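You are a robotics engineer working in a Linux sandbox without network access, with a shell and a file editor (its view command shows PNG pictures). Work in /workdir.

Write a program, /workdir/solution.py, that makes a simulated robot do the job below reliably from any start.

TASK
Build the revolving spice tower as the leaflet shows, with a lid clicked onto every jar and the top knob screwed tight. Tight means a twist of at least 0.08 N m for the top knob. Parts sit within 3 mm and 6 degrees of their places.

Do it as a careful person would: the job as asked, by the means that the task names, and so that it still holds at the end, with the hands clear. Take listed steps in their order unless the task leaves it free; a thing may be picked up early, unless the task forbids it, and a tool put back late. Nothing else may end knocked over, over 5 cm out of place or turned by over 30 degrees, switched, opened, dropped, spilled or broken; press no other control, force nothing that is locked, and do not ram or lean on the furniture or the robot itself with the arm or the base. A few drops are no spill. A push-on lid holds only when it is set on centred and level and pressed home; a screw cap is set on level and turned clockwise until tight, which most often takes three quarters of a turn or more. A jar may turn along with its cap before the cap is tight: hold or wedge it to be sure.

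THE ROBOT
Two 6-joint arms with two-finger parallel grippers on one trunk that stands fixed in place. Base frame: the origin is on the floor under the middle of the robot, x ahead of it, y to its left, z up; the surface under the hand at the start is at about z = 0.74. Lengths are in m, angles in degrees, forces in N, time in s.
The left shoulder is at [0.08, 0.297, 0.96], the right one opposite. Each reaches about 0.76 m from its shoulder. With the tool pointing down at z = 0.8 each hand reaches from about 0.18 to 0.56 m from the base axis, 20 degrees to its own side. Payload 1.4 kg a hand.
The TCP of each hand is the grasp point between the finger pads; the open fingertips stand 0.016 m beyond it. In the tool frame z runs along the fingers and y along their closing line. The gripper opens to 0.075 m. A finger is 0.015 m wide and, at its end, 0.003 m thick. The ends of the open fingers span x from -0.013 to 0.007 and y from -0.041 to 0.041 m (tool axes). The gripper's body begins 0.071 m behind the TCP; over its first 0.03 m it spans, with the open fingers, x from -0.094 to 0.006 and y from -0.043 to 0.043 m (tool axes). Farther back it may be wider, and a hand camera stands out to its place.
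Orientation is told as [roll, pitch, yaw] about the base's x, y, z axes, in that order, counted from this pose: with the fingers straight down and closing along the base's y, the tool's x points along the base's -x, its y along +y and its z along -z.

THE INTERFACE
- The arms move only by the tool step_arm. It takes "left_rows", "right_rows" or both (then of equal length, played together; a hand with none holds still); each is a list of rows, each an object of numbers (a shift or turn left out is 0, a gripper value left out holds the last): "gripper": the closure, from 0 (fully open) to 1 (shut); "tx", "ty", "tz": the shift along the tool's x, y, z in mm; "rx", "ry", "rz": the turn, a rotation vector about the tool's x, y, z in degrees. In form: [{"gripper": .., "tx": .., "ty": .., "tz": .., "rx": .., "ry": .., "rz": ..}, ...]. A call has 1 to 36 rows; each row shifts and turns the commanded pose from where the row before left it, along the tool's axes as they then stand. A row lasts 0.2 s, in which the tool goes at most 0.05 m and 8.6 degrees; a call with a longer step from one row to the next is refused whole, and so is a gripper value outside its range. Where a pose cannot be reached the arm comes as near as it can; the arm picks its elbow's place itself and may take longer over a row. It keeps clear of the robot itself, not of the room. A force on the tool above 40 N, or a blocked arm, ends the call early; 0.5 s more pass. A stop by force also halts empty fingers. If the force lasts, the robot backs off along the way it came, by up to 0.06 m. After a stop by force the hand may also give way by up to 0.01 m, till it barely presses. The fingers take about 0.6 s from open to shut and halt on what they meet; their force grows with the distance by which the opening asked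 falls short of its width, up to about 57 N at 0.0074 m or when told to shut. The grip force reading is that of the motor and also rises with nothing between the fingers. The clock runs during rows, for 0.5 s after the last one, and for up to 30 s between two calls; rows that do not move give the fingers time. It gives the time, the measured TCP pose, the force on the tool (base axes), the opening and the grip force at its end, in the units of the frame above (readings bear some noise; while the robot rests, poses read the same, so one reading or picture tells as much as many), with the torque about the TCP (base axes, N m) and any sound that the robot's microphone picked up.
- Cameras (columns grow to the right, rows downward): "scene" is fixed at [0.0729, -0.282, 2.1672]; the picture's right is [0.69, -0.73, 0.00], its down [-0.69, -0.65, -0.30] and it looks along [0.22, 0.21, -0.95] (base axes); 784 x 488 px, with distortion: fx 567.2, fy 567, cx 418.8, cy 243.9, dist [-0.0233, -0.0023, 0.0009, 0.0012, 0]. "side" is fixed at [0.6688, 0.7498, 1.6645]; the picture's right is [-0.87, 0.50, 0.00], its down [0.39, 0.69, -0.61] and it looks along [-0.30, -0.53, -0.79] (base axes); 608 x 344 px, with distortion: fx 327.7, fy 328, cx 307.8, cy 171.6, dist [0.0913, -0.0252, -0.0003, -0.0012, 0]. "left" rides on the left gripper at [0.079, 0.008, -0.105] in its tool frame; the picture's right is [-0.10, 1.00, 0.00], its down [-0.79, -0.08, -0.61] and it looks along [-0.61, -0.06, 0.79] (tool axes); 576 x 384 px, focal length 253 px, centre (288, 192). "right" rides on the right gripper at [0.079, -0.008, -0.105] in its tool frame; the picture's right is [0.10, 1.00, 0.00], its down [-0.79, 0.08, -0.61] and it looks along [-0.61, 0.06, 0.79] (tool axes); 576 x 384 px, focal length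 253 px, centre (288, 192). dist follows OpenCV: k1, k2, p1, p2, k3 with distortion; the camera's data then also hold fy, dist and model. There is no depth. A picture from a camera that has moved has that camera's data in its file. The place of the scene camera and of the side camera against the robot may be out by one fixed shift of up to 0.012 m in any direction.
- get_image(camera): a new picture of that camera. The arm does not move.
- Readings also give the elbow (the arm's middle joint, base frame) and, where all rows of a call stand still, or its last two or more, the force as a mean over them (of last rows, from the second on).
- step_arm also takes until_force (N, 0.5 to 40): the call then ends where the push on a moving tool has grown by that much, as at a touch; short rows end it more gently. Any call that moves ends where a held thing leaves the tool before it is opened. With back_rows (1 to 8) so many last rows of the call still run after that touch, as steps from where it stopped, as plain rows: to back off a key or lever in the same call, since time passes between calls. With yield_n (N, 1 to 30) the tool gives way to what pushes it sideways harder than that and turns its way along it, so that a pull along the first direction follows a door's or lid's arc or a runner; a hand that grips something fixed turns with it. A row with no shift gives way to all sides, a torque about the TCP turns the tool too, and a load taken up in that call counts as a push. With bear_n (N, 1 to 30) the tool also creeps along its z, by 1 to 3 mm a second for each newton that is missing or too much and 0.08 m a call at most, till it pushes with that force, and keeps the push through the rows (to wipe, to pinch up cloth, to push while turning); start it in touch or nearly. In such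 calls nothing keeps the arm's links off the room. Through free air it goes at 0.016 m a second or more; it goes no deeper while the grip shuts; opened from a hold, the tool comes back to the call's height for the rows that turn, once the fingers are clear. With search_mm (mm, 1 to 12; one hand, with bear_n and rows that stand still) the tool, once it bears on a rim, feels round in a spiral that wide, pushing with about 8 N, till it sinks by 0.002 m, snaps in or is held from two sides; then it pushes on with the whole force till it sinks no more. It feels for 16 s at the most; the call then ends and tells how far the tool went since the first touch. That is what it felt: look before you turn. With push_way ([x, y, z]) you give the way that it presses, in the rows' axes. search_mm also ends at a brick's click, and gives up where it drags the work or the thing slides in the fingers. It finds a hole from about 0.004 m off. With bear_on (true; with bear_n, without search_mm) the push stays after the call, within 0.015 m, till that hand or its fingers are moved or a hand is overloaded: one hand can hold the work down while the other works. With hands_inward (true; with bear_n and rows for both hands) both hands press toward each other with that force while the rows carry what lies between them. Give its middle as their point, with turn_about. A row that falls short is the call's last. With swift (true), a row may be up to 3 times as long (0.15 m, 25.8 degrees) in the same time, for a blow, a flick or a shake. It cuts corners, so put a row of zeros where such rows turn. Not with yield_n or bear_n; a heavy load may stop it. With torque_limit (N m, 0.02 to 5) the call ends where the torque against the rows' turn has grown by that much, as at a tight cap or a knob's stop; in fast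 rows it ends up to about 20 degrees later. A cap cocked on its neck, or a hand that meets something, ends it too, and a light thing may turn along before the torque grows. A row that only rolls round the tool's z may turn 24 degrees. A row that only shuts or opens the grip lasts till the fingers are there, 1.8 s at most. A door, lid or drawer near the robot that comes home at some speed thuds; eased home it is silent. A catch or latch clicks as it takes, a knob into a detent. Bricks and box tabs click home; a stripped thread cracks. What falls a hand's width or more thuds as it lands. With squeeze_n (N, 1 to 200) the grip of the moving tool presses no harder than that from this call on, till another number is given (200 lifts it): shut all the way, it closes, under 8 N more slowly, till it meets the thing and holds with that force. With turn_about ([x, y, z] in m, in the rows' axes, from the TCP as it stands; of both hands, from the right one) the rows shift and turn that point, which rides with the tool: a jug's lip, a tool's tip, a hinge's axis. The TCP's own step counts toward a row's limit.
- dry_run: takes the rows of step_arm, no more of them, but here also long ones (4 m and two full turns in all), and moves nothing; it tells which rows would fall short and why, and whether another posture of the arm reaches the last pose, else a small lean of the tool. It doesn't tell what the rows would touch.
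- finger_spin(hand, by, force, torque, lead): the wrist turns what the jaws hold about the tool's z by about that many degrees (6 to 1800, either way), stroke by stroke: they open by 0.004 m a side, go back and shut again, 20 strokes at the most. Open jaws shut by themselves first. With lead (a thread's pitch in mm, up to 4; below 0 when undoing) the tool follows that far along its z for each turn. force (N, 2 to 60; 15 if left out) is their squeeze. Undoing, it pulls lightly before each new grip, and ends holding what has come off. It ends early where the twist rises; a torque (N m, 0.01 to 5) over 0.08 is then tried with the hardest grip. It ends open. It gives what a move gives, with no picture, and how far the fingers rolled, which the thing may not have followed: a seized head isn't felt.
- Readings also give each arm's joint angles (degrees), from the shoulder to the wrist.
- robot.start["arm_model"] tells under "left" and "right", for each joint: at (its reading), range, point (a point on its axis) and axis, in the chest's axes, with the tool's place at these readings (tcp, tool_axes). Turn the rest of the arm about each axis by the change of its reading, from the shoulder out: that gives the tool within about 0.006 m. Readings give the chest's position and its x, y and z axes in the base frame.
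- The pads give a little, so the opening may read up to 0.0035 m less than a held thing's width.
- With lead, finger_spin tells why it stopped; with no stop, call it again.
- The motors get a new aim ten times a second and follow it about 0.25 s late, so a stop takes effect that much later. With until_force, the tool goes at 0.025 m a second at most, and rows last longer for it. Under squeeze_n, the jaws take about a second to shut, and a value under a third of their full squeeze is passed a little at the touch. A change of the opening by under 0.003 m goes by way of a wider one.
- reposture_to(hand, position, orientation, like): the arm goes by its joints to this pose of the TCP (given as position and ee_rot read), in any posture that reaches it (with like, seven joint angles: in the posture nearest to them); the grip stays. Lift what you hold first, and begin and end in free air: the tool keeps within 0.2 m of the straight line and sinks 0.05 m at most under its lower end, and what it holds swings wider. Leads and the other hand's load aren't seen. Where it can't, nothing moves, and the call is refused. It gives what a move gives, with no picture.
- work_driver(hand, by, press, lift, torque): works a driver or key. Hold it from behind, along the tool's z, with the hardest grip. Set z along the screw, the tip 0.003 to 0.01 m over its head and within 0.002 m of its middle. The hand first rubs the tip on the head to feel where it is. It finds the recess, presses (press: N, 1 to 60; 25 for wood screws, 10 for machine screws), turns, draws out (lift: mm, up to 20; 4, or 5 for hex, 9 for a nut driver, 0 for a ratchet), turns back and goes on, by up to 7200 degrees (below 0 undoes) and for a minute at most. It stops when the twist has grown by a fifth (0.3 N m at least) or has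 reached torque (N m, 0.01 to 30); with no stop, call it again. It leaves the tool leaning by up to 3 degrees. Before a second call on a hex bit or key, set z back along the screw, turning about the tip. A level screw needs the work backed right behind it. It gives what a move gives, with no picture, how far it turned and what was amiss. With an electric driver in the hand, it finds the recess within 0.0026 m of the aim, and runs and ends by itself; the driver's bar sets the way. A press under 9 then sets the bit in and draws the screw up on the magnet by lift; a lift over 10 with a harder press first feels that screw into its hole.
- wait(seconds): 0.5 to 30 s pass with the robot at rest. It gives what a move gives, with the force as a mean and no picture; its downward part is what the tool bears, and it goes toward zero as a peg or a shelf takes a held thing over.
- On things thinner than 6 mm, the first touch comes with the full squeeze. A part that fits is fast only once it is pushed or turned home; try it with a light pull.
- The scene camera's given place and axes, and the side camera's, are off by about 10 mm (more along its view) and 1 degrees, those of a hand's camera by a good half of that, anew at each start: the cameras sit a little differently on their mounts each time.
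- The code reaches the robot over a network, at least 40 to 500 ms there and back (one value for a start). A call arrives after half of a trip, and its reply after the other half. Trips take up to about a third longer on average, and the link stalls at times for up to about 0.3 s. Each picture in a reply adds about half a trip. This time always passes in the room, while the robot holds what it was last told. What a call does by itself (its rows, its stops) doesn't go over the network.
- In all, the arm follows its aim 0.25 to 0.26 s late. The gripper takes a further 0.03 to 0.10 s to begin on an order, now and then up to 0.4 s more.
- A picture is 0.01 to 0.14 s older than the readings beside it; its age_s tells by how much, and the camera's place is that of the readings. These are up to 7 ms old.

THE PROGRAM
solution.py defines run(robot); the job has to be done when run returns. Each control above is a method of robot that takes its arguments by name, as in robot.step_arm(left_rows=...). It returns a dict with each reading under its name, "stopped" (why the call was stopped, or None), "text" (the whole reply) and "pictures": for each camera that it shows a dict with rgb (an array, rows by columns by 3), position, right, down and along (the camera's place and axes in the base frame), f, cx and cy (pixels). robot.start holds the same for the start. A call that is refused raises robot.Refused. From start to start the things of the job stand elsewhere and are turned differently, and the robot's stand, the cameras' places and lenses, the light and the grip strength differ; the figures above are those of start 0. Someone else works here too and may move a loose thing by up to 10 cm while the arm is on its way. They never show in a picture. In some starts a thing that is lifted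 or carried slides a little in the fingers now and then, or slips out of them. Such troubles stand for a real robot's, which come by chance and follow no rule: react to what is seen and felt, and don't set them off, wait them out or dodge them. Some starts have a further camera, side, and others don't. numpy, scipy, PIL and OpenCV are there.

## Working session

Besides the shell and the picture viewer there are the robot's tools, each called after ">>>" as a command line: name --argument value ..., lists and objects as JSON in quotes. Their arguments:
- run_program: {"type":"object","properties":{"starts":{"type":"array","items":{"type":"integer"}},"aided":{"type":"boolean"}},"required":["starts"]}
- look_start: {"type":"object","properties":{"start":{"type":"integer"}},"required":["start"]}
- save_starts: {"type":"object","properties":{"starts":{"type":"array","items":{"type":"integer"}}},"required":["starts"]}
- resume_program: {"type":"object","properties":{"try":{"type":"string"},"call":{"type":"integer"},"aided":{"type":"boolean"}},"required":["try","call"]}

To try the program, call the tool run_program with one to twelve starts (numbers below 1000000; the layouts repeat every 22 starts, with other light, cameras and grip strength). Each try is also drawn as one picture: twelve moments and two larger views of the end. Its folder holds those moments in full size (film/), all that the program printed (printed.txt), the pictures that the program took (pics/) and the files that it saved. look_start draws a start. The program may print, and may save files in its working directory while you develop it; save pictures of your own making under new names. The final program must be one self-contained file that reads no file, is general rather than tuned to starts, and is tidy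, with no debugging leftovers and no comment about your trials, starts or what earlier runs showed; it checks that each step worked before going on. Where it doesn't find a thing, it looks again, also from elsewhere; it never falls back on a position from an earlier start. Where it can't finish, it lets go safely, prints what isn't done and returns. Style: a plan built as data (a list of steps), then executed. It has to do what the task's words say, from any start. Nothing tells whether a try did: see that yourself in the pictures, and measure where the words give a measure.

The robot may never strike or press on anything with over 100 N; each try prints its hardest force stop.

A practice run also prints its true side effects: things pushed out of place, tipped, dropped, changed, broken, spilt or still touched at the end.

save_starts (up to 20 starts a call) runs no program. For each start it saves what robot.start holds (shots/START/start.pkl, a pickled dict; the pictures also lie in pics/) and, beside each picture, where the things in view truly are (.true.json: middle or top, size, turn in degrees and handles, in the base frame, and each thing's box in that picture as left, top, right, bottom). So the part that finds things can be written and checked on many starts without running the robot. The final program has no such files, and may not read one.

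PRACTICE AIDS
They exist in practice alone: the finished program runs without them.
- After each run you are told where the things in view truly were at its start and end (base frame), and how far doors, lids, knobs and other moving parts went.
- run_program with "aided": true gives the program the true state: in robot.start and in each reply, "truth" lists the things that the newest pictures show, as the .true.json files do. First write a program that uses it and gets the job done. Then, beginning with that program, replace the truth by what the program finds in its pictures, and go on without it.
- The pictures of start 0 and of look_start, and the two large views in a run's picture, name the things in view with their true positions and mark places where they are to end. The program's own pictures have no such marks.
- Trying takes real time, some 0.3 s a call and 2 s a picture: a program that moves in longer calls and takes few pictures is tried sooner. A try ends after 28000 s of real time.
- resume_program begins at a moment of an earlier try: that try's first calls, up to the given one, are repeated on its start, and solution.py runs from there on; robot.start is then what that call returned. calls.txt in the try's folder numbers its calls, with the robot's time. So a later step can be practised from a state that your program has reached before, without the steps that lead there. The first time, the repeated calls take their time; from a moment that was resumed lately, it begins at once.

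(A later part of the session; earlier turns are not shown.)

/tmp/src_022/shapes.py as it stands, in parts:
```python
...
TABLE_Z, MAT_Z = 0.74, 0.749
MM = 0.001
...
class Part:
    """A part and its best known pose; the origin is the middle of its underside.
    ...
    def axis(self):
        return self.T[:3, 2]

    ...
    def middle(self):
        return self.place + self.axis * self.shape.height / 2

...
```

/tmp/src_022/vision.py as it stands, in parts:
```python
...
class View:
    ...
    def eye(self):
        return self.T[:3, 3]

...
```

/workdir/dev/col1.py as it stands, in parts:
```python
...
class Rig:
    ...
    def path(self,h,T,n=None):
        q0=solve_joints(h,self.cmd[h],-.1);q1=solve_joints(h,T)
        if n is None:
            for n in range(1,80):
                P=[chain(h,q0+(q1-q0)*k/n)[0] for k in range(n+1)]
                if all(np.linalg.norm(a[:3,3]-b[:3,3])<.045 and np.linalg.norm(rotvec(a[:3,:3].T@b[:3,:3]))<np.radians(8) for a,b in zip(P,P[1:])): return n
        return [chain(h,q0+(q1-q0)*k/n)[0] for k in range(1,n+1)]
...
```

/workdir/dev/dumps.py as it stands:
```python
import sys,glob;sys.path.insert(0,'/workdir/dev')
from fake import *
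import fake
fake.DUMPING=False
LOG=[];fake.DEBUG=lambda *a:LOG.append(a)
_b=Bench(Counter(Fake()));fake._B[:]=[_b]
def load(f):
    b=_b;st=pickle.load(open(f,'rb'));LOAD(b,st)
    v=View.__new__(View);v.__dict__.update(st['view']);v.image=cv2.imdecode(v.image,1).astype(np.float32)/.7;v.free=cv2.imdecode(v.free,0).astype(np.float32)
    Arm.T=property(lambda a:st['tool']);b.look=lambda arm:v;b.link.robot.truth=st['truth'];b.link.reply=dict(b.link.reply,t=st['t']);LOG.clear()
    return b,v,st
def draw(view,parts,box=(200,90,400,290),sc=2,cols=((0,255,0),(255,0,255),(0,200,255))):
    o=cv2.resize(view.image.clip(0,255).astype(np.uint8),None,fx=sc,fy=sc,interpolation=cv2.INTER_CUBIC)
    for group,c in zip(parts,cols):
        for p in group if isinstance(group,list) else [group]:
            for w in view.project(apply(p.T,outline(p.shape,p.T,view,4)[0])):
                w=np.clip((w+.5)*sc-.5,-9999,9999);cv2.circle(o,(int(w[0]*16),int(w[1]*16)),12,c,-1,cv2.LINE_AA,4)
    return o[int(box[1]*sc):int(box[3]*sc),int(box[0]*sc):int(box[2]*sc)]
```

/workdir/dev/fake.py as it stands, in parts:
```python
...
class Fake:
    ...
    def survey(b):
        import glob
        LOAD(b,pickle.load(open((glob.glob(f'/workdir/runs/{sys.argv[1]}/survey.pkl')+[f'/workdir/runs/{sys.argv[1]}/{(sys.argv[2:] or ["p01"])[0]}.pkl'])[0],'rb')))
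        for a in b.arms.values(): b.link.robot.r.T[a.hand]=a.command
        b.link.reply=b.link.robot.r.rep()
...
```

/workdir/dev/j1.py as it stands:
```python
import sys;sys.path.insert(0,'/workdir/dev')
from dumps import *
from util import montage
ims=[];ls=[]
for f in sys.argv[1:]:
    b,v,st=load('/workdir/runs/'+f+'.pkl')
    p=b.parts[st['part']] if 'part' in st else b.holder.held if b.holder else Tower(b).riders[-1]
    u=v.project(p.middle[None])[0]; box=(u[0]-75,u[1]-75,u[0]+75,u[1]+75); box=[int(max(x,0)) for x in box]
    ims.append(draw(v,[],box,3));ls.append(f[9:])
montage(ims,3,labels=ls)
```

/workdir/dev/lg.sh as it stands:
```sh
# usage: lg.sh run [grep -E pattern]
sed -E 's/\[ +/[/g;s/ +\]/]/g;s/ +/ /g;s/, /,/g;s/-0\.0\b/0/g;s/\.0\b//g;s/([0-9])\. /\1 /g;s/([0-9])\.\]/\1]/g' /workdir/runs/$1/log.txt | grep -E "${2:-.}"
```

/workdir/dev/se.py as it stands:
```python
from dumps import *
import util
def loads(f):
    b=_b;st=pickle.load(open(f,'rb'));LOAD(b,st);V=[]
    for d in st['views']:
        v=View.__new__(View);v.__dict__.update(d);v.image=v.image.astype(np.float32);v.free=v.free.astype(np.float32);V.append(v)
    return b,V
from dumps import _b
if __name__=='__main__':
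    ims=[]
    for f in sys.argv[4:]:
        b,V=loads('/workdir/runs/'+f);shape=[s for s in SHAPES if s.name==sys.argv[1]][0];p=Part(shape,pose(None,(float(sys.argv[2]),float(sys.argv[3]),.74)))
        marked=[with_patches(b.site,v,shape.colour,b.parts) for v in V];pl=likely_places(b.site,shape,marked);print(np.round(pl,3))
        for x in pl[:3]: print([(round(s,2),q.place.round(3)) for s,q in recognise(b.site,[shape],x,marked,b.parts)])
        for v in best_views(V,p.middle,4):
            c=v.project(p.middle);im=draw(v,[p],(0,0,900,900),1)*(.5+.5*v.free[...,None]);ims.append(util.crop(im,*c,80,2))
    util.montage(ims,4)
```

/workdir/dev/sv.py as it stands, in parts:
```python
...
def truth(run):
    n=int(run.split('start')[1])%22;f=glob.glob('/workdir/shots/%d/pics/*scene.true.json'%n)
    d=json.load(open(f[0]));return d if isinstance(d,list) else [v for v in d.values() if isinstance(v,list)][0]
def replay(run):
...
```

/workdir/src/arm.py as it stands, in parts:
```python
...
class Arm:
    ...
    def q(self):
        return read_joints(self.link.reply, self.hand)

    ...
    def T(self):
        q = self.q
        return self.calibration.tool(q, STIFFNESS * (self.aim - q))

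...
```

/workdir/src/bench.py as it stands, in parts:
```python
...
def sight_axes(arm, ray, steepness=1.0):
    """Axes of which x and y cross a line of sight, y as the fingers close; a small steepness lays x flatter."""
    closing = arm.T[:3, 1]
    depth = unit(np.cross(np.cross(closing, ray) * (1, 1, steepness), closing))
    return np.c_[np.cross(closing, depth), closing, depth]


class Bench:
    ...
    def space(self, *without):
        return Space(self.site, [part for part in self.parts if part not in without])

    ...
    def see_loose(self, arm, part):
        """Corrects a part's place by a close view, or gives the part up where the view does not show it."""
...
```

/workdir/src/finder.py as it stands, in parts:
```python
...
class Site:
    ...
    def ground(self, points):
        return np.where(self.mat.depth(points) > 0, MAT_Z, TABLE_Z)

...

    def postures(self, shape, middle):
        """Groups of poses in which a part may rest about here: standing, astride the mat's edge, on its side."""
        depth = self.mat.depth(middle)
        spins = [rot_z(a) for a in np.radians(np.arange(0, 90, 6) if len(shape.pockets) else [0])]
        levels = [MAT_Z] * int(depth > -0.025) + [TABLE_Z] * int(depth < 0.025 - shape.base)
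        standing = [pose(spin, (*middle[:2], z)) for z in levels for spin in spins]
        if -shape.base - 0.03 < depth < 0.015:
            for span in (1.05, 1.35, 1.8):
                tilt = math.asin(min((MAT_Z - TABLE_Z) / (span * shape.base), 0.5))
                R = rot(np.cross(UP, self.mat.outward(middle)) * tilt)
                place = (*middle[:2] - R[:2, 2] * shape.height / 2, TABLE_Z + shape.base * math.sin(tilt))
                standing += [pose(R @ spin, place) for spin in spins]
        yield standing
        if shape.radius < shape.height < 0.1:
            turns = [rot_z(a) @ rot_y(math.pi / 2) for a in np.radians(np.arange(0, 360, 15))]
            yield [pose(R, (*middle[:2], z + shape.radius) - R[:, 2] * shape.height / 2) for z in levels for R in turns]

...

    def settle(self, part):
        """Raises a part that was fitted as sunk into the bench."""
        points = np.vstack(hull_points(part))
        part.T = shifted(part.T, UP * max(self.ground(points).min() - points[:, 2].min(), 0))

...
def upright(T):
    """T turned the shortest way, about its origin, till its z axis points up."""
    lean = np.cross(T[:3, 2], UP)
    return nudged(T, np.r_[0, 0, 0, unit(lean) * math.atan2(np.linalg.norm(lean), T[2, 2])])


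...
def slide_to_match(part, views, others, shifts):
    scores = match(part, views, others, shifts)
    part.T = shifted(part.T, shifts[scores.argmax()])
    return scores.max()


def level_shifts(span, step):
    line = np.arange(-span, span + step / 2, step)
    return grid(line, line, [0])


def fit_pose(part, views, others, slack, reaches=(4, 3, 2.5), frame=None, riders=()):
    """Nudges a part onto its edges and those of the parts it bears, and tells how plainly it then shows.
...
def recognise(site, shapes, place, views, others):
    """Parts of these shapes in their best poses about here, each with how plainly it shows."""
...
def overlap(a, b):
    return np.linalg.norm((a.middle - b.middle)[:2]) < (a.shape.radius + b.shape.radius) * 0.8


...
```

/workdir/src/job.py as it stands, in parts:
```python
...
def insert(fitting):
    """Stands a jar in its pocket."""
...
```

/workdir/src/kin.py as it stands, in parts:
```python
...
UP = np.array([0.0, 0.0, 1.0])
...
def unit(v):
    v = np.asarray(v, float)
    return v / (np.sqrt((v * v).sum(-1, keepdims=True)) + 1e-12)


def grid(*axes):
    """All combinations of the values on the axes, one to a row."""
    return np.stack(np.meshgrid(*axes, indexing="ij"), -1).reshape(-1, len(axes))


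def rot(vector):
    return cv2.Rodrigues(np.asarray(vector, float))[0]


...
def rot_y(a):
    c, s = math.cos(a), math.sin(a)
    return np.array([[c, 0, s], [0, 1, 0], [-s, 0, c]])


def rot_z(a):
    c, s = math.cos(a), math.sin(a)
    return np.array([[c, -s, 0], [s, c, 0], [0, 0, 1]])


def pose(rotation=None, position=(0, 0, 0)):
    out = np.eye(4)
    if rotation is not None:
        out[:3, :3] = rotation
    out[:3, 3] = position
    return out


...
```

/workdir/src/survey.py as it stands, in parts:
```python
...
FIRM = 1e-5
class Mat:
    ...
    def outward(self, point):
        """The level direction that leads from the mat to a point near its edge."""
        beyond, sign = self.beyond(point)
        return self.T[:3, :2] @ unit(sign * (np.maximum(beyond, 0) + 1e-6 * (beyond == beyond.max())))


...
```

```bash
cd /workdir; cat > dev/j4.py <<'E'
import sys;sys.path.insert(0,'/workdir/dev')
from dumps import *
fs=sorted(glob.glob('/workdir/runs/*/d*_loose.pkl'))[int(sys.argv[1])::2]
for f in fs:
    st=pickle.load(open(f,'rb'))
    n,d=st['parts'][st['part']]
    if 'jar' not in n and 'tube' not in n and 'knob' not in n: continue
    b,v,st=load(f);p=b.parts[st['part']];T0=p.T.copy();arm=b.arms[v.camera]
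    ts=[t for t in st['truth'] or [] if np.linalg.norm(np.array(t['centre'])-p.middle)<.02]
    try:b.see_loose(arm,p)
    except Trouble:pass
    s=[a for a in LOG if a[0]=='hover'][0][2]
    if s>.72: continue
    t0=time.time();others=[o for o in b.parts if o is not p]
    fake.CERTAIN=2
    R=sorted(recognise(b.site,[p.shape],p.middle,[v],others),key=lambda r:-r[0])
    same=[r for r in R if r[1].axis@p.axis>.87][:1];other=[r for r in R if r[1].axis@p.axis<=.87][:1]
    print(f[14:-10],n[:7],'%.2f'%s,'%.0f'%np.degrees(np.arccos(min(1,p.axis[2]))),'true',[t['tilt'] for t in ts],'|',*['%.2f %.0f %.0fmm;'%(a,np.degrees(np.arccos(min(1,q.axis[2]))),1e3*np.linalg.norm(q.middle-p.middle)) for a,q in same+other],'***'*bool(other and other[0][0]>s),flush=True)
E
(python3 dev/j4.py 0 >/tmp/a & python3 dev/j4.py 1 >/tmp/b; wait); sort /tmp/a /tmp/b
```

```text
019_start45/d0376 large j 0.60 92 true [91] | 0.29 91 14mm; 0.54 86 2mm; 
019_start45/d0401 large j 0.65 90 true [90] | 0.67 88 0mm; 0.55 89 1mm; 
019_start45/d1038 small j 0.53 0 true [0] | 0.62 15 11mm; 0.50 90 25mm; 
019_start45/d1092 small j 0.60 93 true [91] | 0.67 93 0mm; 0.58 91 0mm; 
019_start45/d1114 small j 0.70 90 true [91] | 0.69 91 1mm; 0.51 89 5mm; 
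019_start45/d1190 small j 0.68 90 true [91] | 0.69 90 2mm; 0.52 92 3mm; 
019_start45/d1566 top kno 0.64 0 true [] | 0.64 0 1mm; 0.36 30 4mm; 
019_start47/d0259 large j 0.58 0 true [0] | 0.50 0 1mm; 0.55 90 23mm; 
019_start47/d0332 large j 0.69 15 true [15] | 0.82 14 3mm; 0.40 86 17mm; 
019_start47/d1374 top kno 0.64 0 true [] | 0.60 0 1mm; 0.36 84 10mm; 
019_start48/d0328 large j 0.63 0 true [0] | 0.54 0 0mm; 0.43 91 19mm; 
019_start54/d0140 large j 0.58 17 true [18] | 0.61 17 0mm; 0.52 96 9mm; 
019_start54/d0275 large j 0.60 0 true [0] | 0.59 0 1mm; 0.50 90 17mm; 
019_start58/d0211 large j 0.63 0 true [0] | 0.65 0 1mm; 0.43 90 11mm; 
019_start58/d0334 large j 0.44 13 true [13] | 0.45 13 2mm; 0.30 94 19mm; 
019_start58/d0443 large j 0.63 0 true [0] | 0.79 0 4mm; 0.50 90 19mm; 
019_start58/d0566 large j 0.50 0 true [0] | 0.49 0 3mm; 0.42 91 18mm; 
019_start58/d0569 large j 0.51 0 true [0] | 0.82 0 5mm; 0.54 90 20mm; ***
022_start101/d0213 large j 0.68 0 true [0] | 0.67 0 0mm; 0.42 97 11mm; 
022_start101/d0736 small j 0.68 0 true [0] | 0.72 0 1mm; 0.49 95 9mm; 
022_start101/d0810 small j 0.71 0 true [0] | 0.70 0 1mm; 0.46 89 10mm; 
022_start101/d0893 small j 0.56 18 true [18] | 0.52 17 1mm; 0.53 92 10mm; 
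022_start101/d0992 small j 0.42 0 true [0] | 0.54 0 4mm; 0.37 92 25mm; 
022_start102/d0189 large j 0.71 0 true [0] | 0.69 0 0mm; 0.41 93 21mm; 
022_start102/d0241 large j 0.68 13 true [13] | 0.68 13 0mm; 0.29 90 15mm; 
022_start102/d0280 large j 0.63 0 true [0] | 0.44 0 2mm; 0.54 90 21mm; 
022_start102/d0304 large j 0.49 0 true [0] | 0.49 0 6mm; 0.55 91 19mm; ***
022_start102/d0340 large j 0.69 0 true [0] | 0.72 0 1mm; 0.32 88 20mm; 
022_start90/d0390 large j 0.62 0 true [0] | 0.00 0 28mm; 0.00 90 29mm; 
022_start90/d1506 top kno 0.66 0 true [] | 0.59 0 1mm; 0.53 86 10mm; 
022_start93/d0211 large j 0.58 0 true [0] | 0.58 0 0mm; 0.40 90 11mm; 
022_start94/d0198 large j 0.65 0 true [0] | 0.62 0 0mm; 0.40 90 11mm; 
022_start94/d0267 large j 0.62 21 true [21] | 0.75 21 2mm; 0.27 91 25mm; 
022_start94/d0991 small j 0.64 0 true [0] | 0.66 0 0mm; 0.45 103 9mm; 
022_start94/d1358 top kno 0.23 0 true [] | 0.34 0 13mm; 0.49 85 6mm; ***
022_start94/d1406 top kno 0.25 0 true [] | 0.32 0 16mm; 0.44 88 6mm; ***
022_start94/d1444 top kno 0.30 0 true [] | 0.31 0 17mm; 0.47 89 8mm; ***
022_start94/d1482 top kno 0.30 0 true [] | 0.33 0 17mm; 0.51 86 4mm; ***
022_start94/d1520 top kno 0.27 0 true [] | 0.34 0 17mm; 0.51 86 2mm; ***
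022_start95/d0199 large j 0.71 0 true [0] | 0.68 0 0mm; 0.33 93 16mm; 
022_start95/d0321 large j 0.66 0 true [0] | 0.66 0 0mm; 0.49 92 9mm; 
022_start95/d1181 top kno 0.67 0 true [] | 0.71 0 1mm; 0.47 84 9mm; 
023_start121/d0307 top kno 0.68 0 true [] | 0.68 0 1mm; 0.45 84 10mm; 
023_start124/d0148 spacer  0.48 0 true [0] | 0.50 0 3mm; 0.33 87 24mm; 
023_start124/d0170 spacer  0.72 0 true [0] | 0.69 0 4mm; 0.48 91 27mm; 
023_start125/d0368 top kno 0.66 0 true [] | 0.59 0 1mm; 0.45 96 12mm; 
024_start140/d0254 large j 0.63 0 true [0] | 0.61 0 0mm; 0.43 90 18mm; 
024_start140/d0305 large j 0.69 0 true [0] | 0.67 0 0mm; 0.47 90 16mm; 
024_start140/d0838 small j 0.68 92 true [90] | 0.58 86 1mm; 
024_start141/d0237 large j 0.63 0 true [0] | 0.56 0 1mm; 0.36 85 14mm; 
024_start141/d0289 large j 0.70 0 true [0] | 0.70 0 0mm; 0.40 89 22mm; 
024_start141/d0345 large j 0.71 0 true [0] | 0.67 0 0mm; 0.46 90 20mm; 
024_start141/d0694 spacer  0.47 1 true [0] | 0.52 4 7mm; 0.40 91 23mm; 
024_start141/d1264 top kno 0.64 0 true [] | 0.68 0 1mm; 0.46 78 12mm; 
024_start143/d0161 large j 0.56 0 true [0] | 0.52 0 0mm; 0.34 88 8mm; 
024_start143/d0214 large j 0.61 0 true [0] | 0.61 0 0mm; 0.41 98 8mm; 
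024_start143/d0267 large j 0.62 0 true [0] | 0.62 0 0mm; 0.35 88 10mm; 
024_start143/d0318 large j 0.57 14 true [14] | 0.73 14 2mm; 0.36 89 15mm; 
024_start143/d0829 small j 0.63 0 true [0] | 0.62 0 0mm; 0.49 91 11mm; 
024_start143/d1122 top kno 0.00 0 true [] | 0.14 0 29mm; 0.10 89 26mm; ***
024_start143/d1148 top kno 0.61 0 true [] | 0.59 0 1mm; 0.42 91 5mm; 
024_start144/d0145 large j 0.61 0 true [0] | 0.59 0 0mm; 0.31 92 22mm; 
024_start144/d0446 large j 0.67 90 true [90] | 0.75 92 0mm; 0.50 91 1mm; 
024_start144/d1235 top kno 0.61 0 true [] | 0.62 0 1mm; 0.51 94 8mm; 
024_start147/d0194 large j 0.72 0 true [0] | 0.72 0 0mm; 0.39 90 10mm; 
024_start147/d0243 large j 0.65 18 true [18] | 0.65 18 0mm; 0.32 95 15mm; 
024_start147/d0974 small j 0.68 0 true [0] | 0.68 0 0mm; 0.38 96 10mm; 
024_start147/d1214 top kno 0.61 0 true [] | 0.60 0 1mm; 0.40 84 11mm; 
024_start148/d0144 large j 0.64 0 true [0] | 0.64 0 0mm; 0.44 97 11mm; 
024_start148/d0199 large j 0.58 0 true [0] | 0.58 0 0mm; 0.38 99 10mm; 
024_start148/d1179 top kno 0.63 0 true [] | 0.68 0 0mm; 0.49 96 12mm; 
025_start146/d0209 large j 0.71 0 true [0] | 0.69 0 1mm; 0.33 89 12mm; 
025_start146/d0261 large j 0.70 13 true [13] | 0.76 14 2mm; 0.40 91 21mm; 
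025_start146/d0302 large j 0.66 0 true [0] | 0.55 0 2mm; 0.58 90 18mm; 
025_start146/d0366 large j 0.63 0 true [0] | 0.70 0 1mm; 0.41 90 8mm; 
025_start146/d1142 small j 0.53 116 true [19] | 0.37 88 9mm; 0.68 20 5mm; ***
025_start149/d0169 large j 0.61 0 true [0] | 0.58 0 0mm; 0.35 89 9mm; 
025_start149/d0228 large j 0.69 0 true [0] | 0.61 0 1mm; 0.45 93 18mm; 
025_start149/d0293 large j 0.66 15 true [16] | 0.75 16 2mm; 0.30 91 27mm; 
025_start149/d1289 top kno 0.68 0 true [] | 0.68 0 0mm; 0.45 85 16mm; 
025_start150/d0201 large j 0.39 0 true [0] | 0.33 0 1mm; 0.53 90 15mm; ***
025_start150/d0321 large j 0.58 87 true [91] | 0.60 87 1mm; 0.58 91 1mm; ***
025_start151/d0219 large j 0.69 0 true [0] | 0.68 0 0mm; 0.32 96 12mm; 
025_start151/d0773 small j -0.07 0 true [] | 0.02 0 17mm; 0.50 93 23mm; ***
025_start151/d1193 top kno 0.70 0 true [] | 0.72 0 1mm; 0.48 85 12mm; 
025_start152/d0175 large j 0.65 0 true [0] | 0.63 0 0mm; 0.30 92 15mm; 
025_start153/d0255 large j 0.59 0 true [0] | 0.57 0 0mm; 0.37 93 10mm; 
025_start153/d0323 large j 0.61 13 true [14] | 0.78 14 2mm; 0.30 96 14mm; 
025_start153/d1122 top kno 0.60 0 true [] | 0.60 0 0mm; 0.51 86 13mm; 
```

```bash
cd /workdir; cat > dev/j5.py <<'E'
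import sys;sys.path.insert(0,'/workdir/dev')
from dumps import *
fs=sorted(glob.glob('/workdir/runs/02[2-5]*/d*_held.pkl'))[int(sys.argv[1])::2]
for f in fs:
    st=pickle.load(open(f,'rb'))
    k=[a['held'] for a in st['arms'].values() if a['held'] is not None][0]
    n,d=st['parts'][k]
    if 'jar' not in n: continue
    b,v,st=load(f);p=b.parts[k];arm=b.arms[v.camera]
    sh=copy.copy(p.shape);sh.glints=();out=[];others=b.space(p).parts
    axes=sight_axes(arm,p.middle-v.eye)
    for T in (p.T,p.T@sh.flip):
        q=Part(sh,T);slide_to_match(q,[v],others,grid(np.arange(-5,5.1,.5),[0],np.arange(-4,4.1,1))*MM@axes.T)
        out.append(fit_pose(q,[v],others,(.001,.0005,.001,.003,.01,.003),frame=pose(axes,q.middle)))
    print(f[14:-9],n[:7],'%.2f %.2f %.2f'%(*out,out[0]-out[1]),'%.2f'%abs(unit(v.eye-p.middle)@p.axis),flush=True)
E
(python3 dev/j5.py 0 >/tmp/a & python3 dev/j5.py 1 >/tmp/b; wait); sort -k6n /tmp/a /tmp/b | head -30; cat /tmp/a /tmp/b | wc -l; sort -k6n /tmp/a /tmp/b | awk 'NR%30==0'
```

```text
025_start150/d0328 large j 0.54 0.70 -0.16 0.07
025_start146/d1175 small j 0.45 0.57 -0.12 0.92
022_start94/d0939 small j 0.48 0.54 -0.06 0.53
025_start149/d0398 large j 0.41 0.45 -0.04 0.27
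022_start101/d0164 large j 0.52 0.55 -0.03 0.38
022_start95/d0692 small j 0.59 0.62 -0.03 0.48
024_start141/d0301 large j 0.46 0.50 -0.03 0.25
024_start147/d0341 large j 0.41 0.44 -0.03 0.09
025_start152/d0864 small j 0.66 0.68 -0.03 0.68
025_start152/d1111 small j 0.57 0.60 -0.03 0.54
025_start153/d0844 small j 0.56 0.59 -0.03 0.55
024_start144/d0468 large j 0.43 0.45 -0.02 0.24
025_start146/d1149 small j 0.44 0.46 -0.02 0.91
025_start146/d1156 small j 0.49 0.52 -0.02 0.91
025_start153/d0754 small j 0.69 0.71 -0.02 0.30
024_start143/d0226 large j 0.53 0.53 -0.01 0.26
024_start143/d0278 large j 0.45 0.46 -0.01 0.27
024_start144/d0243 large j 0.54 0.55 -0.01 0.31
025_start150/d0280 large j 0.51 0.52 -0.01 0.28
025_start153/d0715 small j 0.65 0.66 -0.01 0.60
022_start93/d0654 small j 0.55 0.54 0.00 0.50
022_start94/d0824 small j 0.51 0.51 0.00 0.53
024_start147/d0921 small j 0.60 0.59 0.00 0.47
025_start149/d0247 large j 0.50 0.51 -0.00 0.13
025_start152/d0254 large j 0.53 0.53 0.00 0.24
025_start153/d0206 large j 0.58 0.58 -0.00 0.35
022_start93/d0323 large j 0.50 0.49 0.01 0.29
022_start95/d0332 large j 0.46 0.45 0.01 0.29
024_start144/d0316 large j 0.61 0.59 0.01 0.08
022_start90/d0180 large j 0.66 0.64 0.02 0.31
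305
022_start90/d0180 large j 0.66 0.64 0.02 0.31
025_start146/d0220 large j 0.44 0.39 0.06 0.29
022_start93/d0841 small j 0.54 0.45 0.09 0.05
024_start147/d0935 small j 0.66 0.54 0.11 0.46
024_start140/d0852 small j 0.58 0.45 0.13 0.11
025_start149/d0177 large j 0.56 0.42 0.14 0.27
022_start94/d0371 large j 0.69 0.52 0.16 0.05
025_start149/d1021 small j 0.72 0.54 0.18 0.52
022_start90/d1128 small j 0.64 0.42 0.22 0.03
022_start101/d0750 small j 0.75 0.46 0.29 0.13
```

```bash
cd /workdir; python3 dev/j1.py 022_start94/d1358_loose 022_start94/d1406_loose 022_start94/d1520_loose 025_start150/d0201_loose 025_start151/d0773_loose 025_start150/d0846_loose; bash dev/lg.sh 022_start94 | tail -42 | head -24| cut -c1-160; ls runs/022_start94/search*
```

```text
1324 knob -3 [-0.8 2.1 8.6] 2.955
1327 EXTRA {'heard': 'thud'}
1330 tower 0.723 [-1.6 0.3 -0.1 0.3]
1330 placed top knob 0.148 True
1348 === saved search1348 call 644
1348 search 4 [('top knob',[0.415,0.008,0.749],[0,0,1])] []
1348 FORGET top knob [0.54 -0.06 0.92]
1348 TROUBLE the top knob has not stayed in its place ['finish','check']
1348 === saved p20_ call 644
1348 plan top knob [0.42 0.01 0.75] [-0 -0 1] 2.803 [('right',36,36,36)]
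1358 hover top knob 0.225 [-6.8 -0.2 -1.4]
1358 FORGET top knob [0.42 0.01 0.75]
1358 TROUBLE the top knob is no longer where it was ['fetch','pick','see_loose']
1358 === saved p20_ call 647
1396 === saved search1396 call 666
1396 search 7 [('top knob',[0.413,0.014,0.749],[0,0,1])] []
1396 plan top knob [0.41 0.01 0.75] [-0 0 1] 2.804 [('right',36,36,36)]
1406 hover top knob 0.313 [-0.6 -5.1 -0.1]
1406 FORGET top knob [0.41 0.01 0.75]
1406 TROUBLE the top knob is no longer where it was ['fetch','pick','see_loose']
1406 === saved p20_ call 669
1435 === saved search1435 call 681
1435 search 4 [('top knob',[0.414,0.015,0.749],[0,0,1])] []
1435 plan top knob [0.41 0.02 0.75] [-0 0 1] 2.804 [('right',36,36,36)]
runs/022_start94/search1348.pkl
runs/022_start94/search1396.pkl
runs/022_start94/search1435.pkl
runs/022_start94/search1472.pkl
runs/022_start94/search1510.pkl
```

View /workdir/dev/v.png

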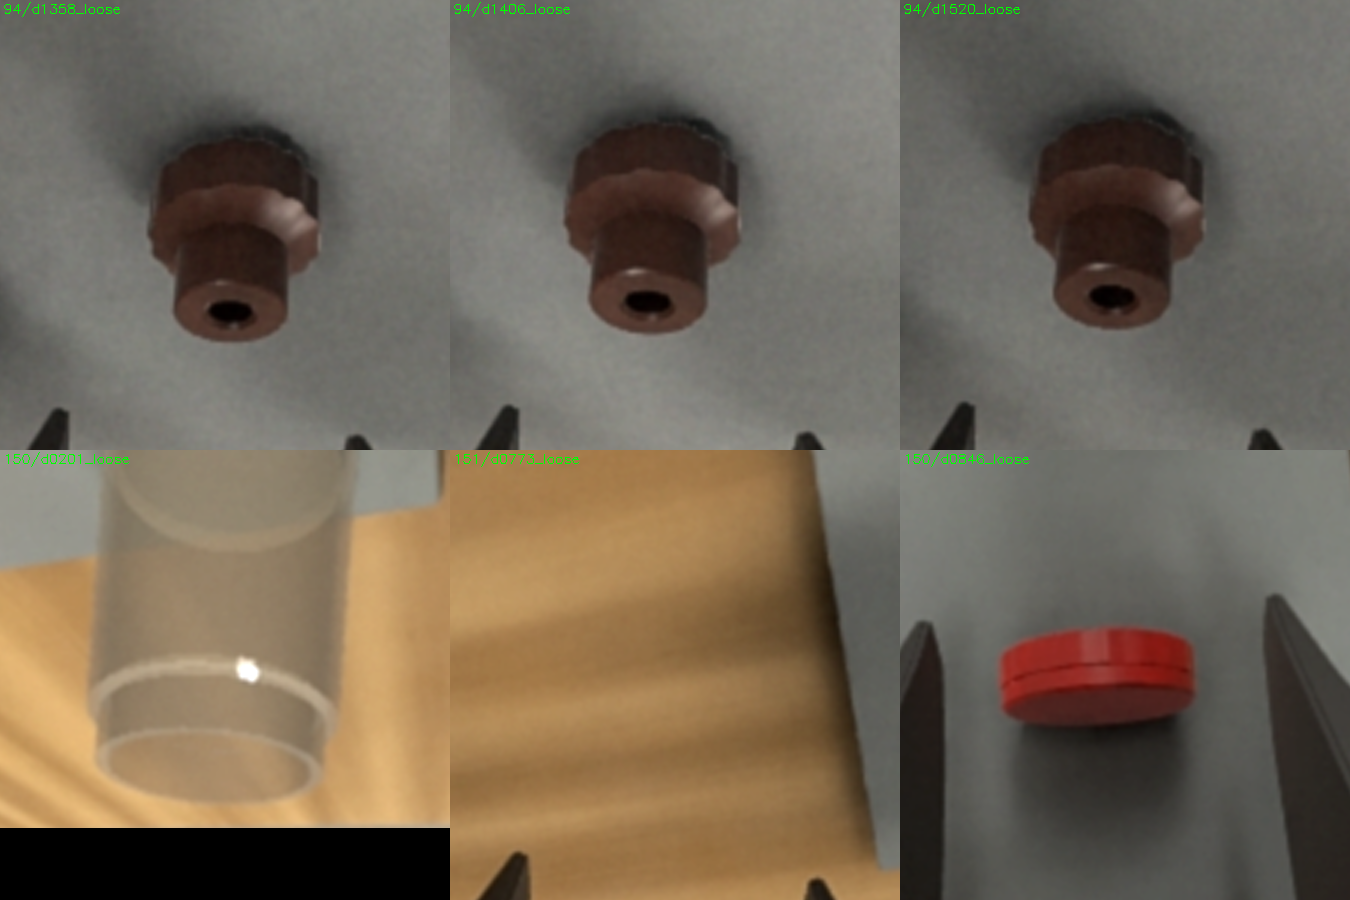

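```bash
cd /workdir; cat dev/exp9.py dev/ed.py dev/mk.sh; cat dev/fake.py | head -70
```

```text
def knob_trials(fitting):
    arm, top = fitting.arm, ROD_TOP - ROD_SHOULDER
    P = lambda: (fitting.place * 1e3).round(1).tolist()
    for offset in fitting.attempts(1.5, -3, 3.5, 0, 6, 1.5):
        arm.descend(fitting.tool(offset, top + 0.003), (0.0015, 0.003), arm.hold[:3, 3])
        log = [P()]
        for sink, sway in ((0.005, 0.001), (0.004, 0.0015), (0.004, 0.002)):
            up = fitting.place[2]
            arm.feel(fitting.tool(offset, up), fitting.tool(offset, up - sink), 0.0004, sway)
            log.append(P())
        DEBUG("KN offset", offset * 1e3, log)
        arm.bear(); log = [P()]
        SNAP(fitting.bench.look(arm), [fitting.part], 'set')
        ahead, _, up = fitting.place
        turn = arm.line(fitting.tool(ahead, up), fitting.tool(ahead, up, spin=-FIRST_TURN), 0.005)
        arm.follow(turn, down=2); log.append(P())
        arm.bear(); log.append(P())
        arm.bear(arm.pushing(fitting.point, UP * 2), 3); log.append(P())
        arm.bear(arm.pushing(fitting.point, UP * 3), 3); log.append(P())
        DEBUG("KN  relaxed, turned, relaxed, pull2, pull3", log, fitting.bench.link.sounds)
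        SNAP(fitting.bench.look(arm), [fitting.part], 'pulled')
        if fitting.place[2] < 0.012:
            arm.follow(arm.line(fitting.tool(ahead, up, spin=-FIRST_TURN), fitting.tool(ahead, up, spin=0.3), 0.005), down=-1)
            arm.bear(arm.pushing(fitting.point, UP * 3), 3)
            DEBUG("KN  undone", P())
        TRUTH(fitting.bench, 'foot', 'knob')
_execute = execute
def execute(tower, step):
    if step is not PLAN[0]: return
    bench=tower.bench; CAP[0]=700
    _execute(tower, PLAN[0])
    far=lambda p:min(np.linalg.norm((p.place-shoulder(h))[:2]) for h in SIDE)
    farthest=lambda:max(bench.loose(LARGE_LID)+bench.loose(SMALL_LID),key=far)
    if far(farthest()) < 0.705:
        _execute(tower, PLAN[3]); _execute(tower, PLAN[4])
        try: knob_trials(Fitting(tower, fetch(tower, KNOB, PLAN[-1].way), PLAN[-1].way))
        finally: raise KeyError
    for k in range(5):
      try:
        lid=farthest(); DEBUG('far',far(lid),lid.place)
        reach=easiest([Stop(arm,bench.space(lid),lid.T,grasps(lid.shape),straight_up(lid.shape),np.array([[g.cost] for g in grasps(lid.shape)])) for arm in bench.arms.values()])
        if reach and k:
            DEBUG('pick',LEAN(reach.T),reach.grasp.cost); pick(bench,lid,reach); raise KeyError
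        draw_near(bench,lid)
      except Trouble as t: DEBUG('TROUBLE',t); recover(bench, True)
    raise Trouble('done')
stand_down = lambda bench: None
def sub(f,*pairs):
    f=f if '/' in f else '/workdir/src/'+f+'.py';s=open(f).read()
    for a,b in pairs:
        assert s.count(a)==1,(f,s.count(a),a); s=s.replace(a,b)
    open(f,'w').write(s)
def span(f,a,b,new):
    f=f if '/' in f else '/workdir/src/'+f+'.py';s=open(f).read();assert s.count(a)==1,(f,s.count(a),a);i=s.index(a);j=s.index(b,i+1) if b else len(s)
    open(f,'w').write(s[:i]+new+s[j:])
cd /workdir; cat src/{kin,shapes,vision,calibration,survey,finder,arm,space,grasps,bench,tower,handling,job}.py dev/dbg.py dev/main.py "$@" > solution.py
# runs solution.py offline against a perfect kinematic robot with recorded pictures: catches slips of the pen
import sys,pickle,os;sys.path[:0]=['/workdir/dev'];os.makedirs('/tmp/fk',exist_ok=True);os.chdir('/tmp/fk');open('log.txt','w')
exec(compile(open('/workdir/solution.py').read(),'/workdir/solution.py','exec'))
class Fake:
    class Refused(Exception): pass
    def __init__(s):
        s.d=pickle.load(open('/workdir/runs/005_start22/data.pkl','rb'));s.start=s.d['start'];s.T={h:read_pose(s.start,h) for h in SIDE};s.g={h:.075 for h in SIDE};s.t=0;s.k=0
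    def rep(s):
        r=dict(t=s.t,stopped=None,text='t:')
        for h,T in s.T.items():
            r[h+'_position']=T[:3,3];r[h+'_ee_rot']=Rotation.from_matrix(T[:3,:3]@rot_y(math.pi)).as_euler('xyz',degrees=True);r[h+'_joint angles']=np.insert(np.degrees(solve_joints(h,T,-1)),2,0)
            r[h+'_finger_gap']=s.g[h];r[h+'_finger_force']=0;r[h+'_force']=[0,0,0];r[h+'_moment']=[0,0,.4*(getattr(s,'n18',0)>16)]
        return r
    def step_arm(s,left_rows=(),right_rows=(),**k):
        for h,rows in(('left',left_rows),('right',right_rows)):
            for w in rows:
                v=np.array([w.get(k,0) for k in('tx','ty','tz','rx','ry','rz')],float);assert np.linalg.norm(v[:3])<=50 and np.linalg.norm(v[3:])<=8.6,v
                s.T[h]=s.T[h]@pose(rot(np.radians(v[3:])),v[:3]/1e3);s.t+=.2
                if 'gripper' in w:s.g[h]=.075*(1-w['gripper']) or .031*(k.get('squeeze_n') in(18,4));s.n18=getattr(s,'n18',0)+(k.get('squeeze_n')==18)
        s.t+=.8;return s.rep()
    def reposture_to(s,hand,position,orientation,like):
        s.T[hand]=read_pose({hand+'_position':position,hand+'_ee_rot':orientation},hand);return s.rep()
    def get_image(s,camera):
        S=[x for x in s.d['shots'] if x['cam']==camera and x['tag']!='grip'];s.k+=1;return dict(pictures={camera:S[s.k%len(S)]['pic']})
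if __name__=='__main__':
    def survey(b):
        import glob
        LOAD(b,pickle.load(open((glob.glob(f'/workdir/runs/{sys.argv[1]}/survey.pkl')+[f'/workdir/runs/{sys.argv[1]}/{(sys.argv[2:] or ["p01"])[0]}.pkl'])[0],'rb')))
        for a in b.arms.values(): b.link.robot.r.T[a.hand]=a.command
        b.link.reply=b.link.robot.r.rep()
    Bench.survey=survey;sight=lambda *a:None;match=lambda p,v,o,s=np.zeros((1,3)):.8-np.abs(s).sum(1)
    Lag.at=lambda s,q,w:np.zeros(6);holds=lambda a:True;SNAP=lambda *a:0;Link.clicked=True;Tower.see=lambda s,*a,**k:True
    Arm.gap=property(lambda a:a.width if a.held else a.link.reply[a.hand+'_finger_gap'])
    np.ptp=lambda a:0;DUMPING=False
    t0=time.time();run(Fake());print(open('log.txt').read(),'real',time.time()-t0)
```

```bash
cd /workdir; cp -r src old/src025; cat > /tmp/e.py <<'E'
import sys;sys.path.insert(0,'/workdir/dev')
from ed import *
span('finder','    def postures(self','    def settle','''    def standing(self, shape, base, middle):
        """The poses in which a part may stand about here on a base of this radius, also astride the mat's edge."""
        depth = self.mat.depth(middle)
        spins = [rot_z(a) for a in np.radians(np.arange(0, 90, 6) if len(shape.pockets) else [0])]
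        levels = [MAT_Z] * int(depth > -0.025) + [TABLE_Z] * int(depth < 0.025 - base)
        poses = [pose(spin, (*middle[:2], z)) for z in levels for spin in spins]
        for span in (1.05, 1.35, 1.8) if -base - 0.03 < depth < 0.015 else ():
            tilt = math.asin(min((MAT_Z - TABLE_Z) / (span * base), 0.5))
            R = rot(np.cross(UP, self.mat.outward(middle)) * tilt)
            place = (*middle[:2] - R[:2, 2] * shape.height / 2, TABLE_Z + base * math.sin(tilt))
            poses += [pose(R @ spin, place) for spin in spins]
        return poses

    def postures(self, shape, middle):
        """Groups of poses in which a part may rest about here: standing, on its side and upside down."""
        yield self.standing(shape, shape.base, middle)
        if shape.radius < 0.05:
            turns = [rot_z(a) @ rot_y(math.pi / 2) for a in np.radians(np.arange(0, 360, 15))]
            levels = set(self.ground(middle + level_shifts(0.02, 0.02)))
            yield [pose(R, (*middle[:2], z + shape.radius) - R[:, 2] * shape.height / 2) for z in levels for R in turns]
            yield [T @ shape.flip for T in self.standing(shape, shape.crown, middle)]

    def slack(self, part):
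        """Stands a part exactly plumb where it must be, and tells how its pose is still free."""
        shape, depth = part.shape, self.mat.depth(min(part.place, part.top, key=lambda end: end[2]))
        over, base = (shape.flip, shape.crown) if part.axis[2] < 0 else (np.eye(4), shape.base)
        if abs(part.axis[2]) > math.cos(0.003 / base) and not 0.004 - base < depth < -0.002:
            part.T = pose(upright(part.T @ over)[:3, :3], (*part.middle[:2], MAT_Z if depth > -0.003 else TABLE_Z)) @ over
            return 1, 1, FIRM, FIRM, FIRM, 1 if len(shape.pockets) else FIRM
        return 1, 1, 0.002, 0.1, 0.1, 0.1

''')
E
python3 /tmp/e.py; bash dev/mk.sh; cat > dev/j6.py <<'E'
from sv import *
import fake
np.set_printoptions(precision=2)
r0=fake.recognise
for run in sys.argv[1:]:
    b=replay(run);ALL=[]
    def rec(site,shapes,place,views,others):
        R=r0(site,shapes,place,views,others);ALL.extend((s,Part(p.shape,p.T)) for s,p in R);return R
    fake.recognise=rec;t0=time.time()
    b.survey();print(run,len(b.parts),round(time.time()-t0))
    tl=lambda p:round(np.degrees(np.arccos(np.clip(p.axis[2],-1,1))))
    for p in b.parts:
        R=sorted([r for r in ALL if r[1].shape is p.shape and overlap(r[1],p)],key=lambda r:-r[0]);K=[]
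        for s,q in R:
            if all(q.axis@k.axis<.85 for _,k in K) and s>R[0][0]-.15:K.append((s,q))
        if len(K)>1 or tl(p)>30: print('  ',p.shape.name,[t['tilt'] for t in truth(run) if np.linalg.norm(t['centre']-p.middle)<.02],*['%.2f@%d'%(s,tl(q)) for s,q in K],flush=True)
E
cd dev; (python3 j6.py 025_start146 025_start149 025_start150 025_start151 024_start140 024_start141 024_start143 >/tmp/a & python3 j6.py 025_start152 025_start153 024_start144 024_start147 024_start148 022_start94 022_start93 >/tmp/b; wait); cat /tmp/a /tmp/b; python3 se.py "top knob" .41 .01 022_start94/search1348.pkl 022_start94/search1435.pkl
```

```text
025_start146 21 24
   small jar [19] 0.76@165 0.69@105 0.68@16 0.67@76
025_start149 21 16
025_start150 21 17
   small jar [91] 0.63@91 0.60@88
   large jar [91] 0.60@89 0.57@92
025_start151 21 24
   small jar [91] 0.70@92 0.64@92
024_start140 21 20
   small jar [90] 0.82@92 0.77@87
024_start141 21 26
024_start143 21 17
   large jar [14] 0.77@165 0.72@14
   spacer tube [90] 0.77@94 0.77@86
025_start152 21 23
   large jar [0] 0.78@180 0.72@0
   spacer tube [90] 0.64@87 0.64@93
025_start153 21 17
   large jar [14] 0.83@167 0.70@13
024_start144 21 22
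   large jar [91] 0.72@92 0.69@86
024_start147 21 20
024_start148 21 18
022_start94 21 21
   small jar [91] 0.69@92 0.69@84
022_start93 21 18
[[0.419 0.014 0.762]]
[(np.float64(0.65), array([0.415, 0.008, 0.749])), (np.float64(0.6), array([0.422, 0.028, 0.759])), (np.float64(0.55), array([ 0.414, -0.004,  0.762])), (np.float64(0.58), array([0.414, 0.027, 0.761])), (np.float64(0.82), array([0.418, 0.014, 0.775]))]
[[0.419 0.01  0.762]]
[(np.float64(0.74), array([0.414, 0.015, 0.749]))]
```

```bash
cd /workdir; cat > dev/j7.py <<'E'
import sys;sys.path.insert(0,'/workdir/dev')
from dumps import *
fs=sorted(glob.glob('/workdir/runs/%s*/d*_loose.pkl'%sys.argv[2]))[int(sys.argv[1])::2]
for f in fs:
    st=pickle.load(open(f,'rb'))
    n,d=st['parts'][st['part']]
    if 'jar' not in n and 'knob' not in n: continue
    out=[]
    for k in range(2):
        b,v,st=load(f);p=b.parts[st['part']];arm=b.arms[v.camera]
        p.shape=copy.copy(p.shape);p.shape.glints=()
        if k:p.T=p.T@p.shape.flip
        try:b.see_loose(arm,p)
        except Trouble:pass
        out.append([a for a in LOG if a[0]=='hover'][0][2])
    print(f[14:-10],n,'%.2f %.2f %.2f'%(*out,out[0]-out[1]),'%.2f'%abs(unit(v.eye-p.middle)@p.axis),'%.2f'%d['T'][2,2],flush=True)
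E
(python3 dev/j7.py 0 0 >/tmp/a & python3 dev/j7.py 1 0 >/tmp/b; wait); sort -k6n /tmp/a /tmp/b | head -24; cat /tmp/a /tmp/b | wc -l; sort -k6n /tmp/a /tmp/b | awk 'NR%30==0'
```

```text
022_start94/d1358 top knob 0.23 0.57 -0.34 0.58 1.00
022_start94/d1406 top knob 0.25 0.56 -0.31 0.59 1.00
022_start94/d1444 top knob 0.30 0.60 -0.30 0.59 1.00
022_start94/d1482 top knob 0.30 0.55 -0.24 0.58 1.00
022_start94/d1520 top knob 0.27 0.51 -0.24 0.59 1.00
025_start150/d0321 large jar 0.58 0.73 -0.15 0.07 0.05
019_start58/d0569 large jar 0.51 0.57 -0.07 0.41 1.00
024_start143/d1122 top knob 0.00 0.04 -0.04 0.49 1.00
019_start58/d0334 large jar 0.53 0.55 -0.01 0.51 0.97
022_start101/d0694 small jar 0.88 0.86 0.02 0.91 1.00
022_start102/d0304 large jar 0.49 0.44 0.05 0.35 1.00
022_start90/d0390 large jar 0.62 0.57 0.05 0.37 1.00
019_start54/d0790 small jar 0.88 0.82 0.06 0.93 1.00
019_start58/d0566 large jar 0.50 0.45 0.06 0.36 1.00
022_start90/d0423 large jar 0.68 0.62 0.06 0.61 1.00
019_start45/d1092 small jar 0.60 0.53 0.07 0.11 -0.06
025_start151/d0773 small jar 0.06 -0.01 0.07 0.74 1.00
019_start45/d0376 large jar 0.60 0.52 0.08 0.06 -0.03
019_start47/d0980 small jar 0.88 0.81 0.08 0.83 1.00
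022_start101/d0274 large jar 0.73 0.65 0.08 0.64 1.00
024_start144/d0962 small jar 0.86 0.78 0.08 0.81 1.00
024_start144/d1012 small jar 0.86 0.78 0.08 0.79 1.00
025_start151/d0922 small jar 0.80 0.71 0.08 0.27 -0.05
025_start152/d0175 large jar 0.64 0.56 0.08 0.61 1.00
226
019_start44/d0639 small jar 0.79 0.69 0.10 0.83 1.00
025_start153/d0705 small jar 0.88 0.75 0.13 0.77 1.00
022_start101/d0992 small jar 0.62 0.48 0.15 0.45 1.00
019_start48/d0212 large jar 0.79 0.62 0.17 0.58 1.00
022_start101/d0810 small jar 0.84 0.65 0.19 0.57 1.00
024_start144/d0446 large jar 0.67 0.44 0.22 0.18 0.00
024_start144/d1235 top knob 0.61 0.26 0.35 0.65 1.00
```

```bash
cd /workdir; cat > dev/j8.py <<'E'
import sys;sys.path.insert(0,'/workdir/dev')
from dumps import *
fs=sorted(glob.glob('/workdir/runs/02[2-5]*/d*_loose.pkl'));R=[]
for f in fs:
    st=pickle.load(open(f,'rb'))
    n,d=st['parts'][st['part']]
    if 'jar' not in n or d['T'][2,2]<.8: continue
    out=[]
    for k in range(2):
        b,v,st=load(f);p=b.parts[st['part']];arm=b.arms[v.camera]
        if k:p.shape=copy.copy(p.shape);p.shape.glints=()
        try:b.see_loose(arm,p)
        except Trouble:pass
        a=[a for a in LOG if a[0]=='hover'][0];out+=[a[2],*a[3]]
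    R.append(out)
    if np.abs(np.array(out[1:4])-out[5:8]).max()>1.5 or min(out[0],out[4])<.55:print(f[14:-10],n,np.round(out,2))
R=np.array(R);print(len(R),np.median(R,0),np.percentile(R,[5,95],axis=0),(R[:,1:4]-R[:,5:8]).std(0))
E
python3 dev/j8.py
```

```text
022_start101/d0992 small jar [ 0.42 -7.1  -2.4  -2.2   0.62 -6.5  -2.2  -2.  ]
022_start102/d0304 large jar [ 0.49 -2.2   1.6  -0.9   0.49 -2.2   1.6  -0.9 ]
025_start150/d0201 large jar [ 0.39  1.8  -1.1   0.5   0.81  2.2  -1.1   0.6 ]
025_start151/d0773 small jar [-0.07  3.    7.5   0.4   0.06 -7.3  -0.1  -1.  ]
141 [ 0.76  0.3  -0.1   0.1   0.77  0.3  -0.1   0.  ] [[ 0.58 -1.3  -1.4  -0.3   0.63 -1.3  -1.3  -0.4 ]
 [ 0.86  2.    1.5   0.4   0.88  2.2   1.3   0.5 ]] [0.94 0.64 0.15]
```

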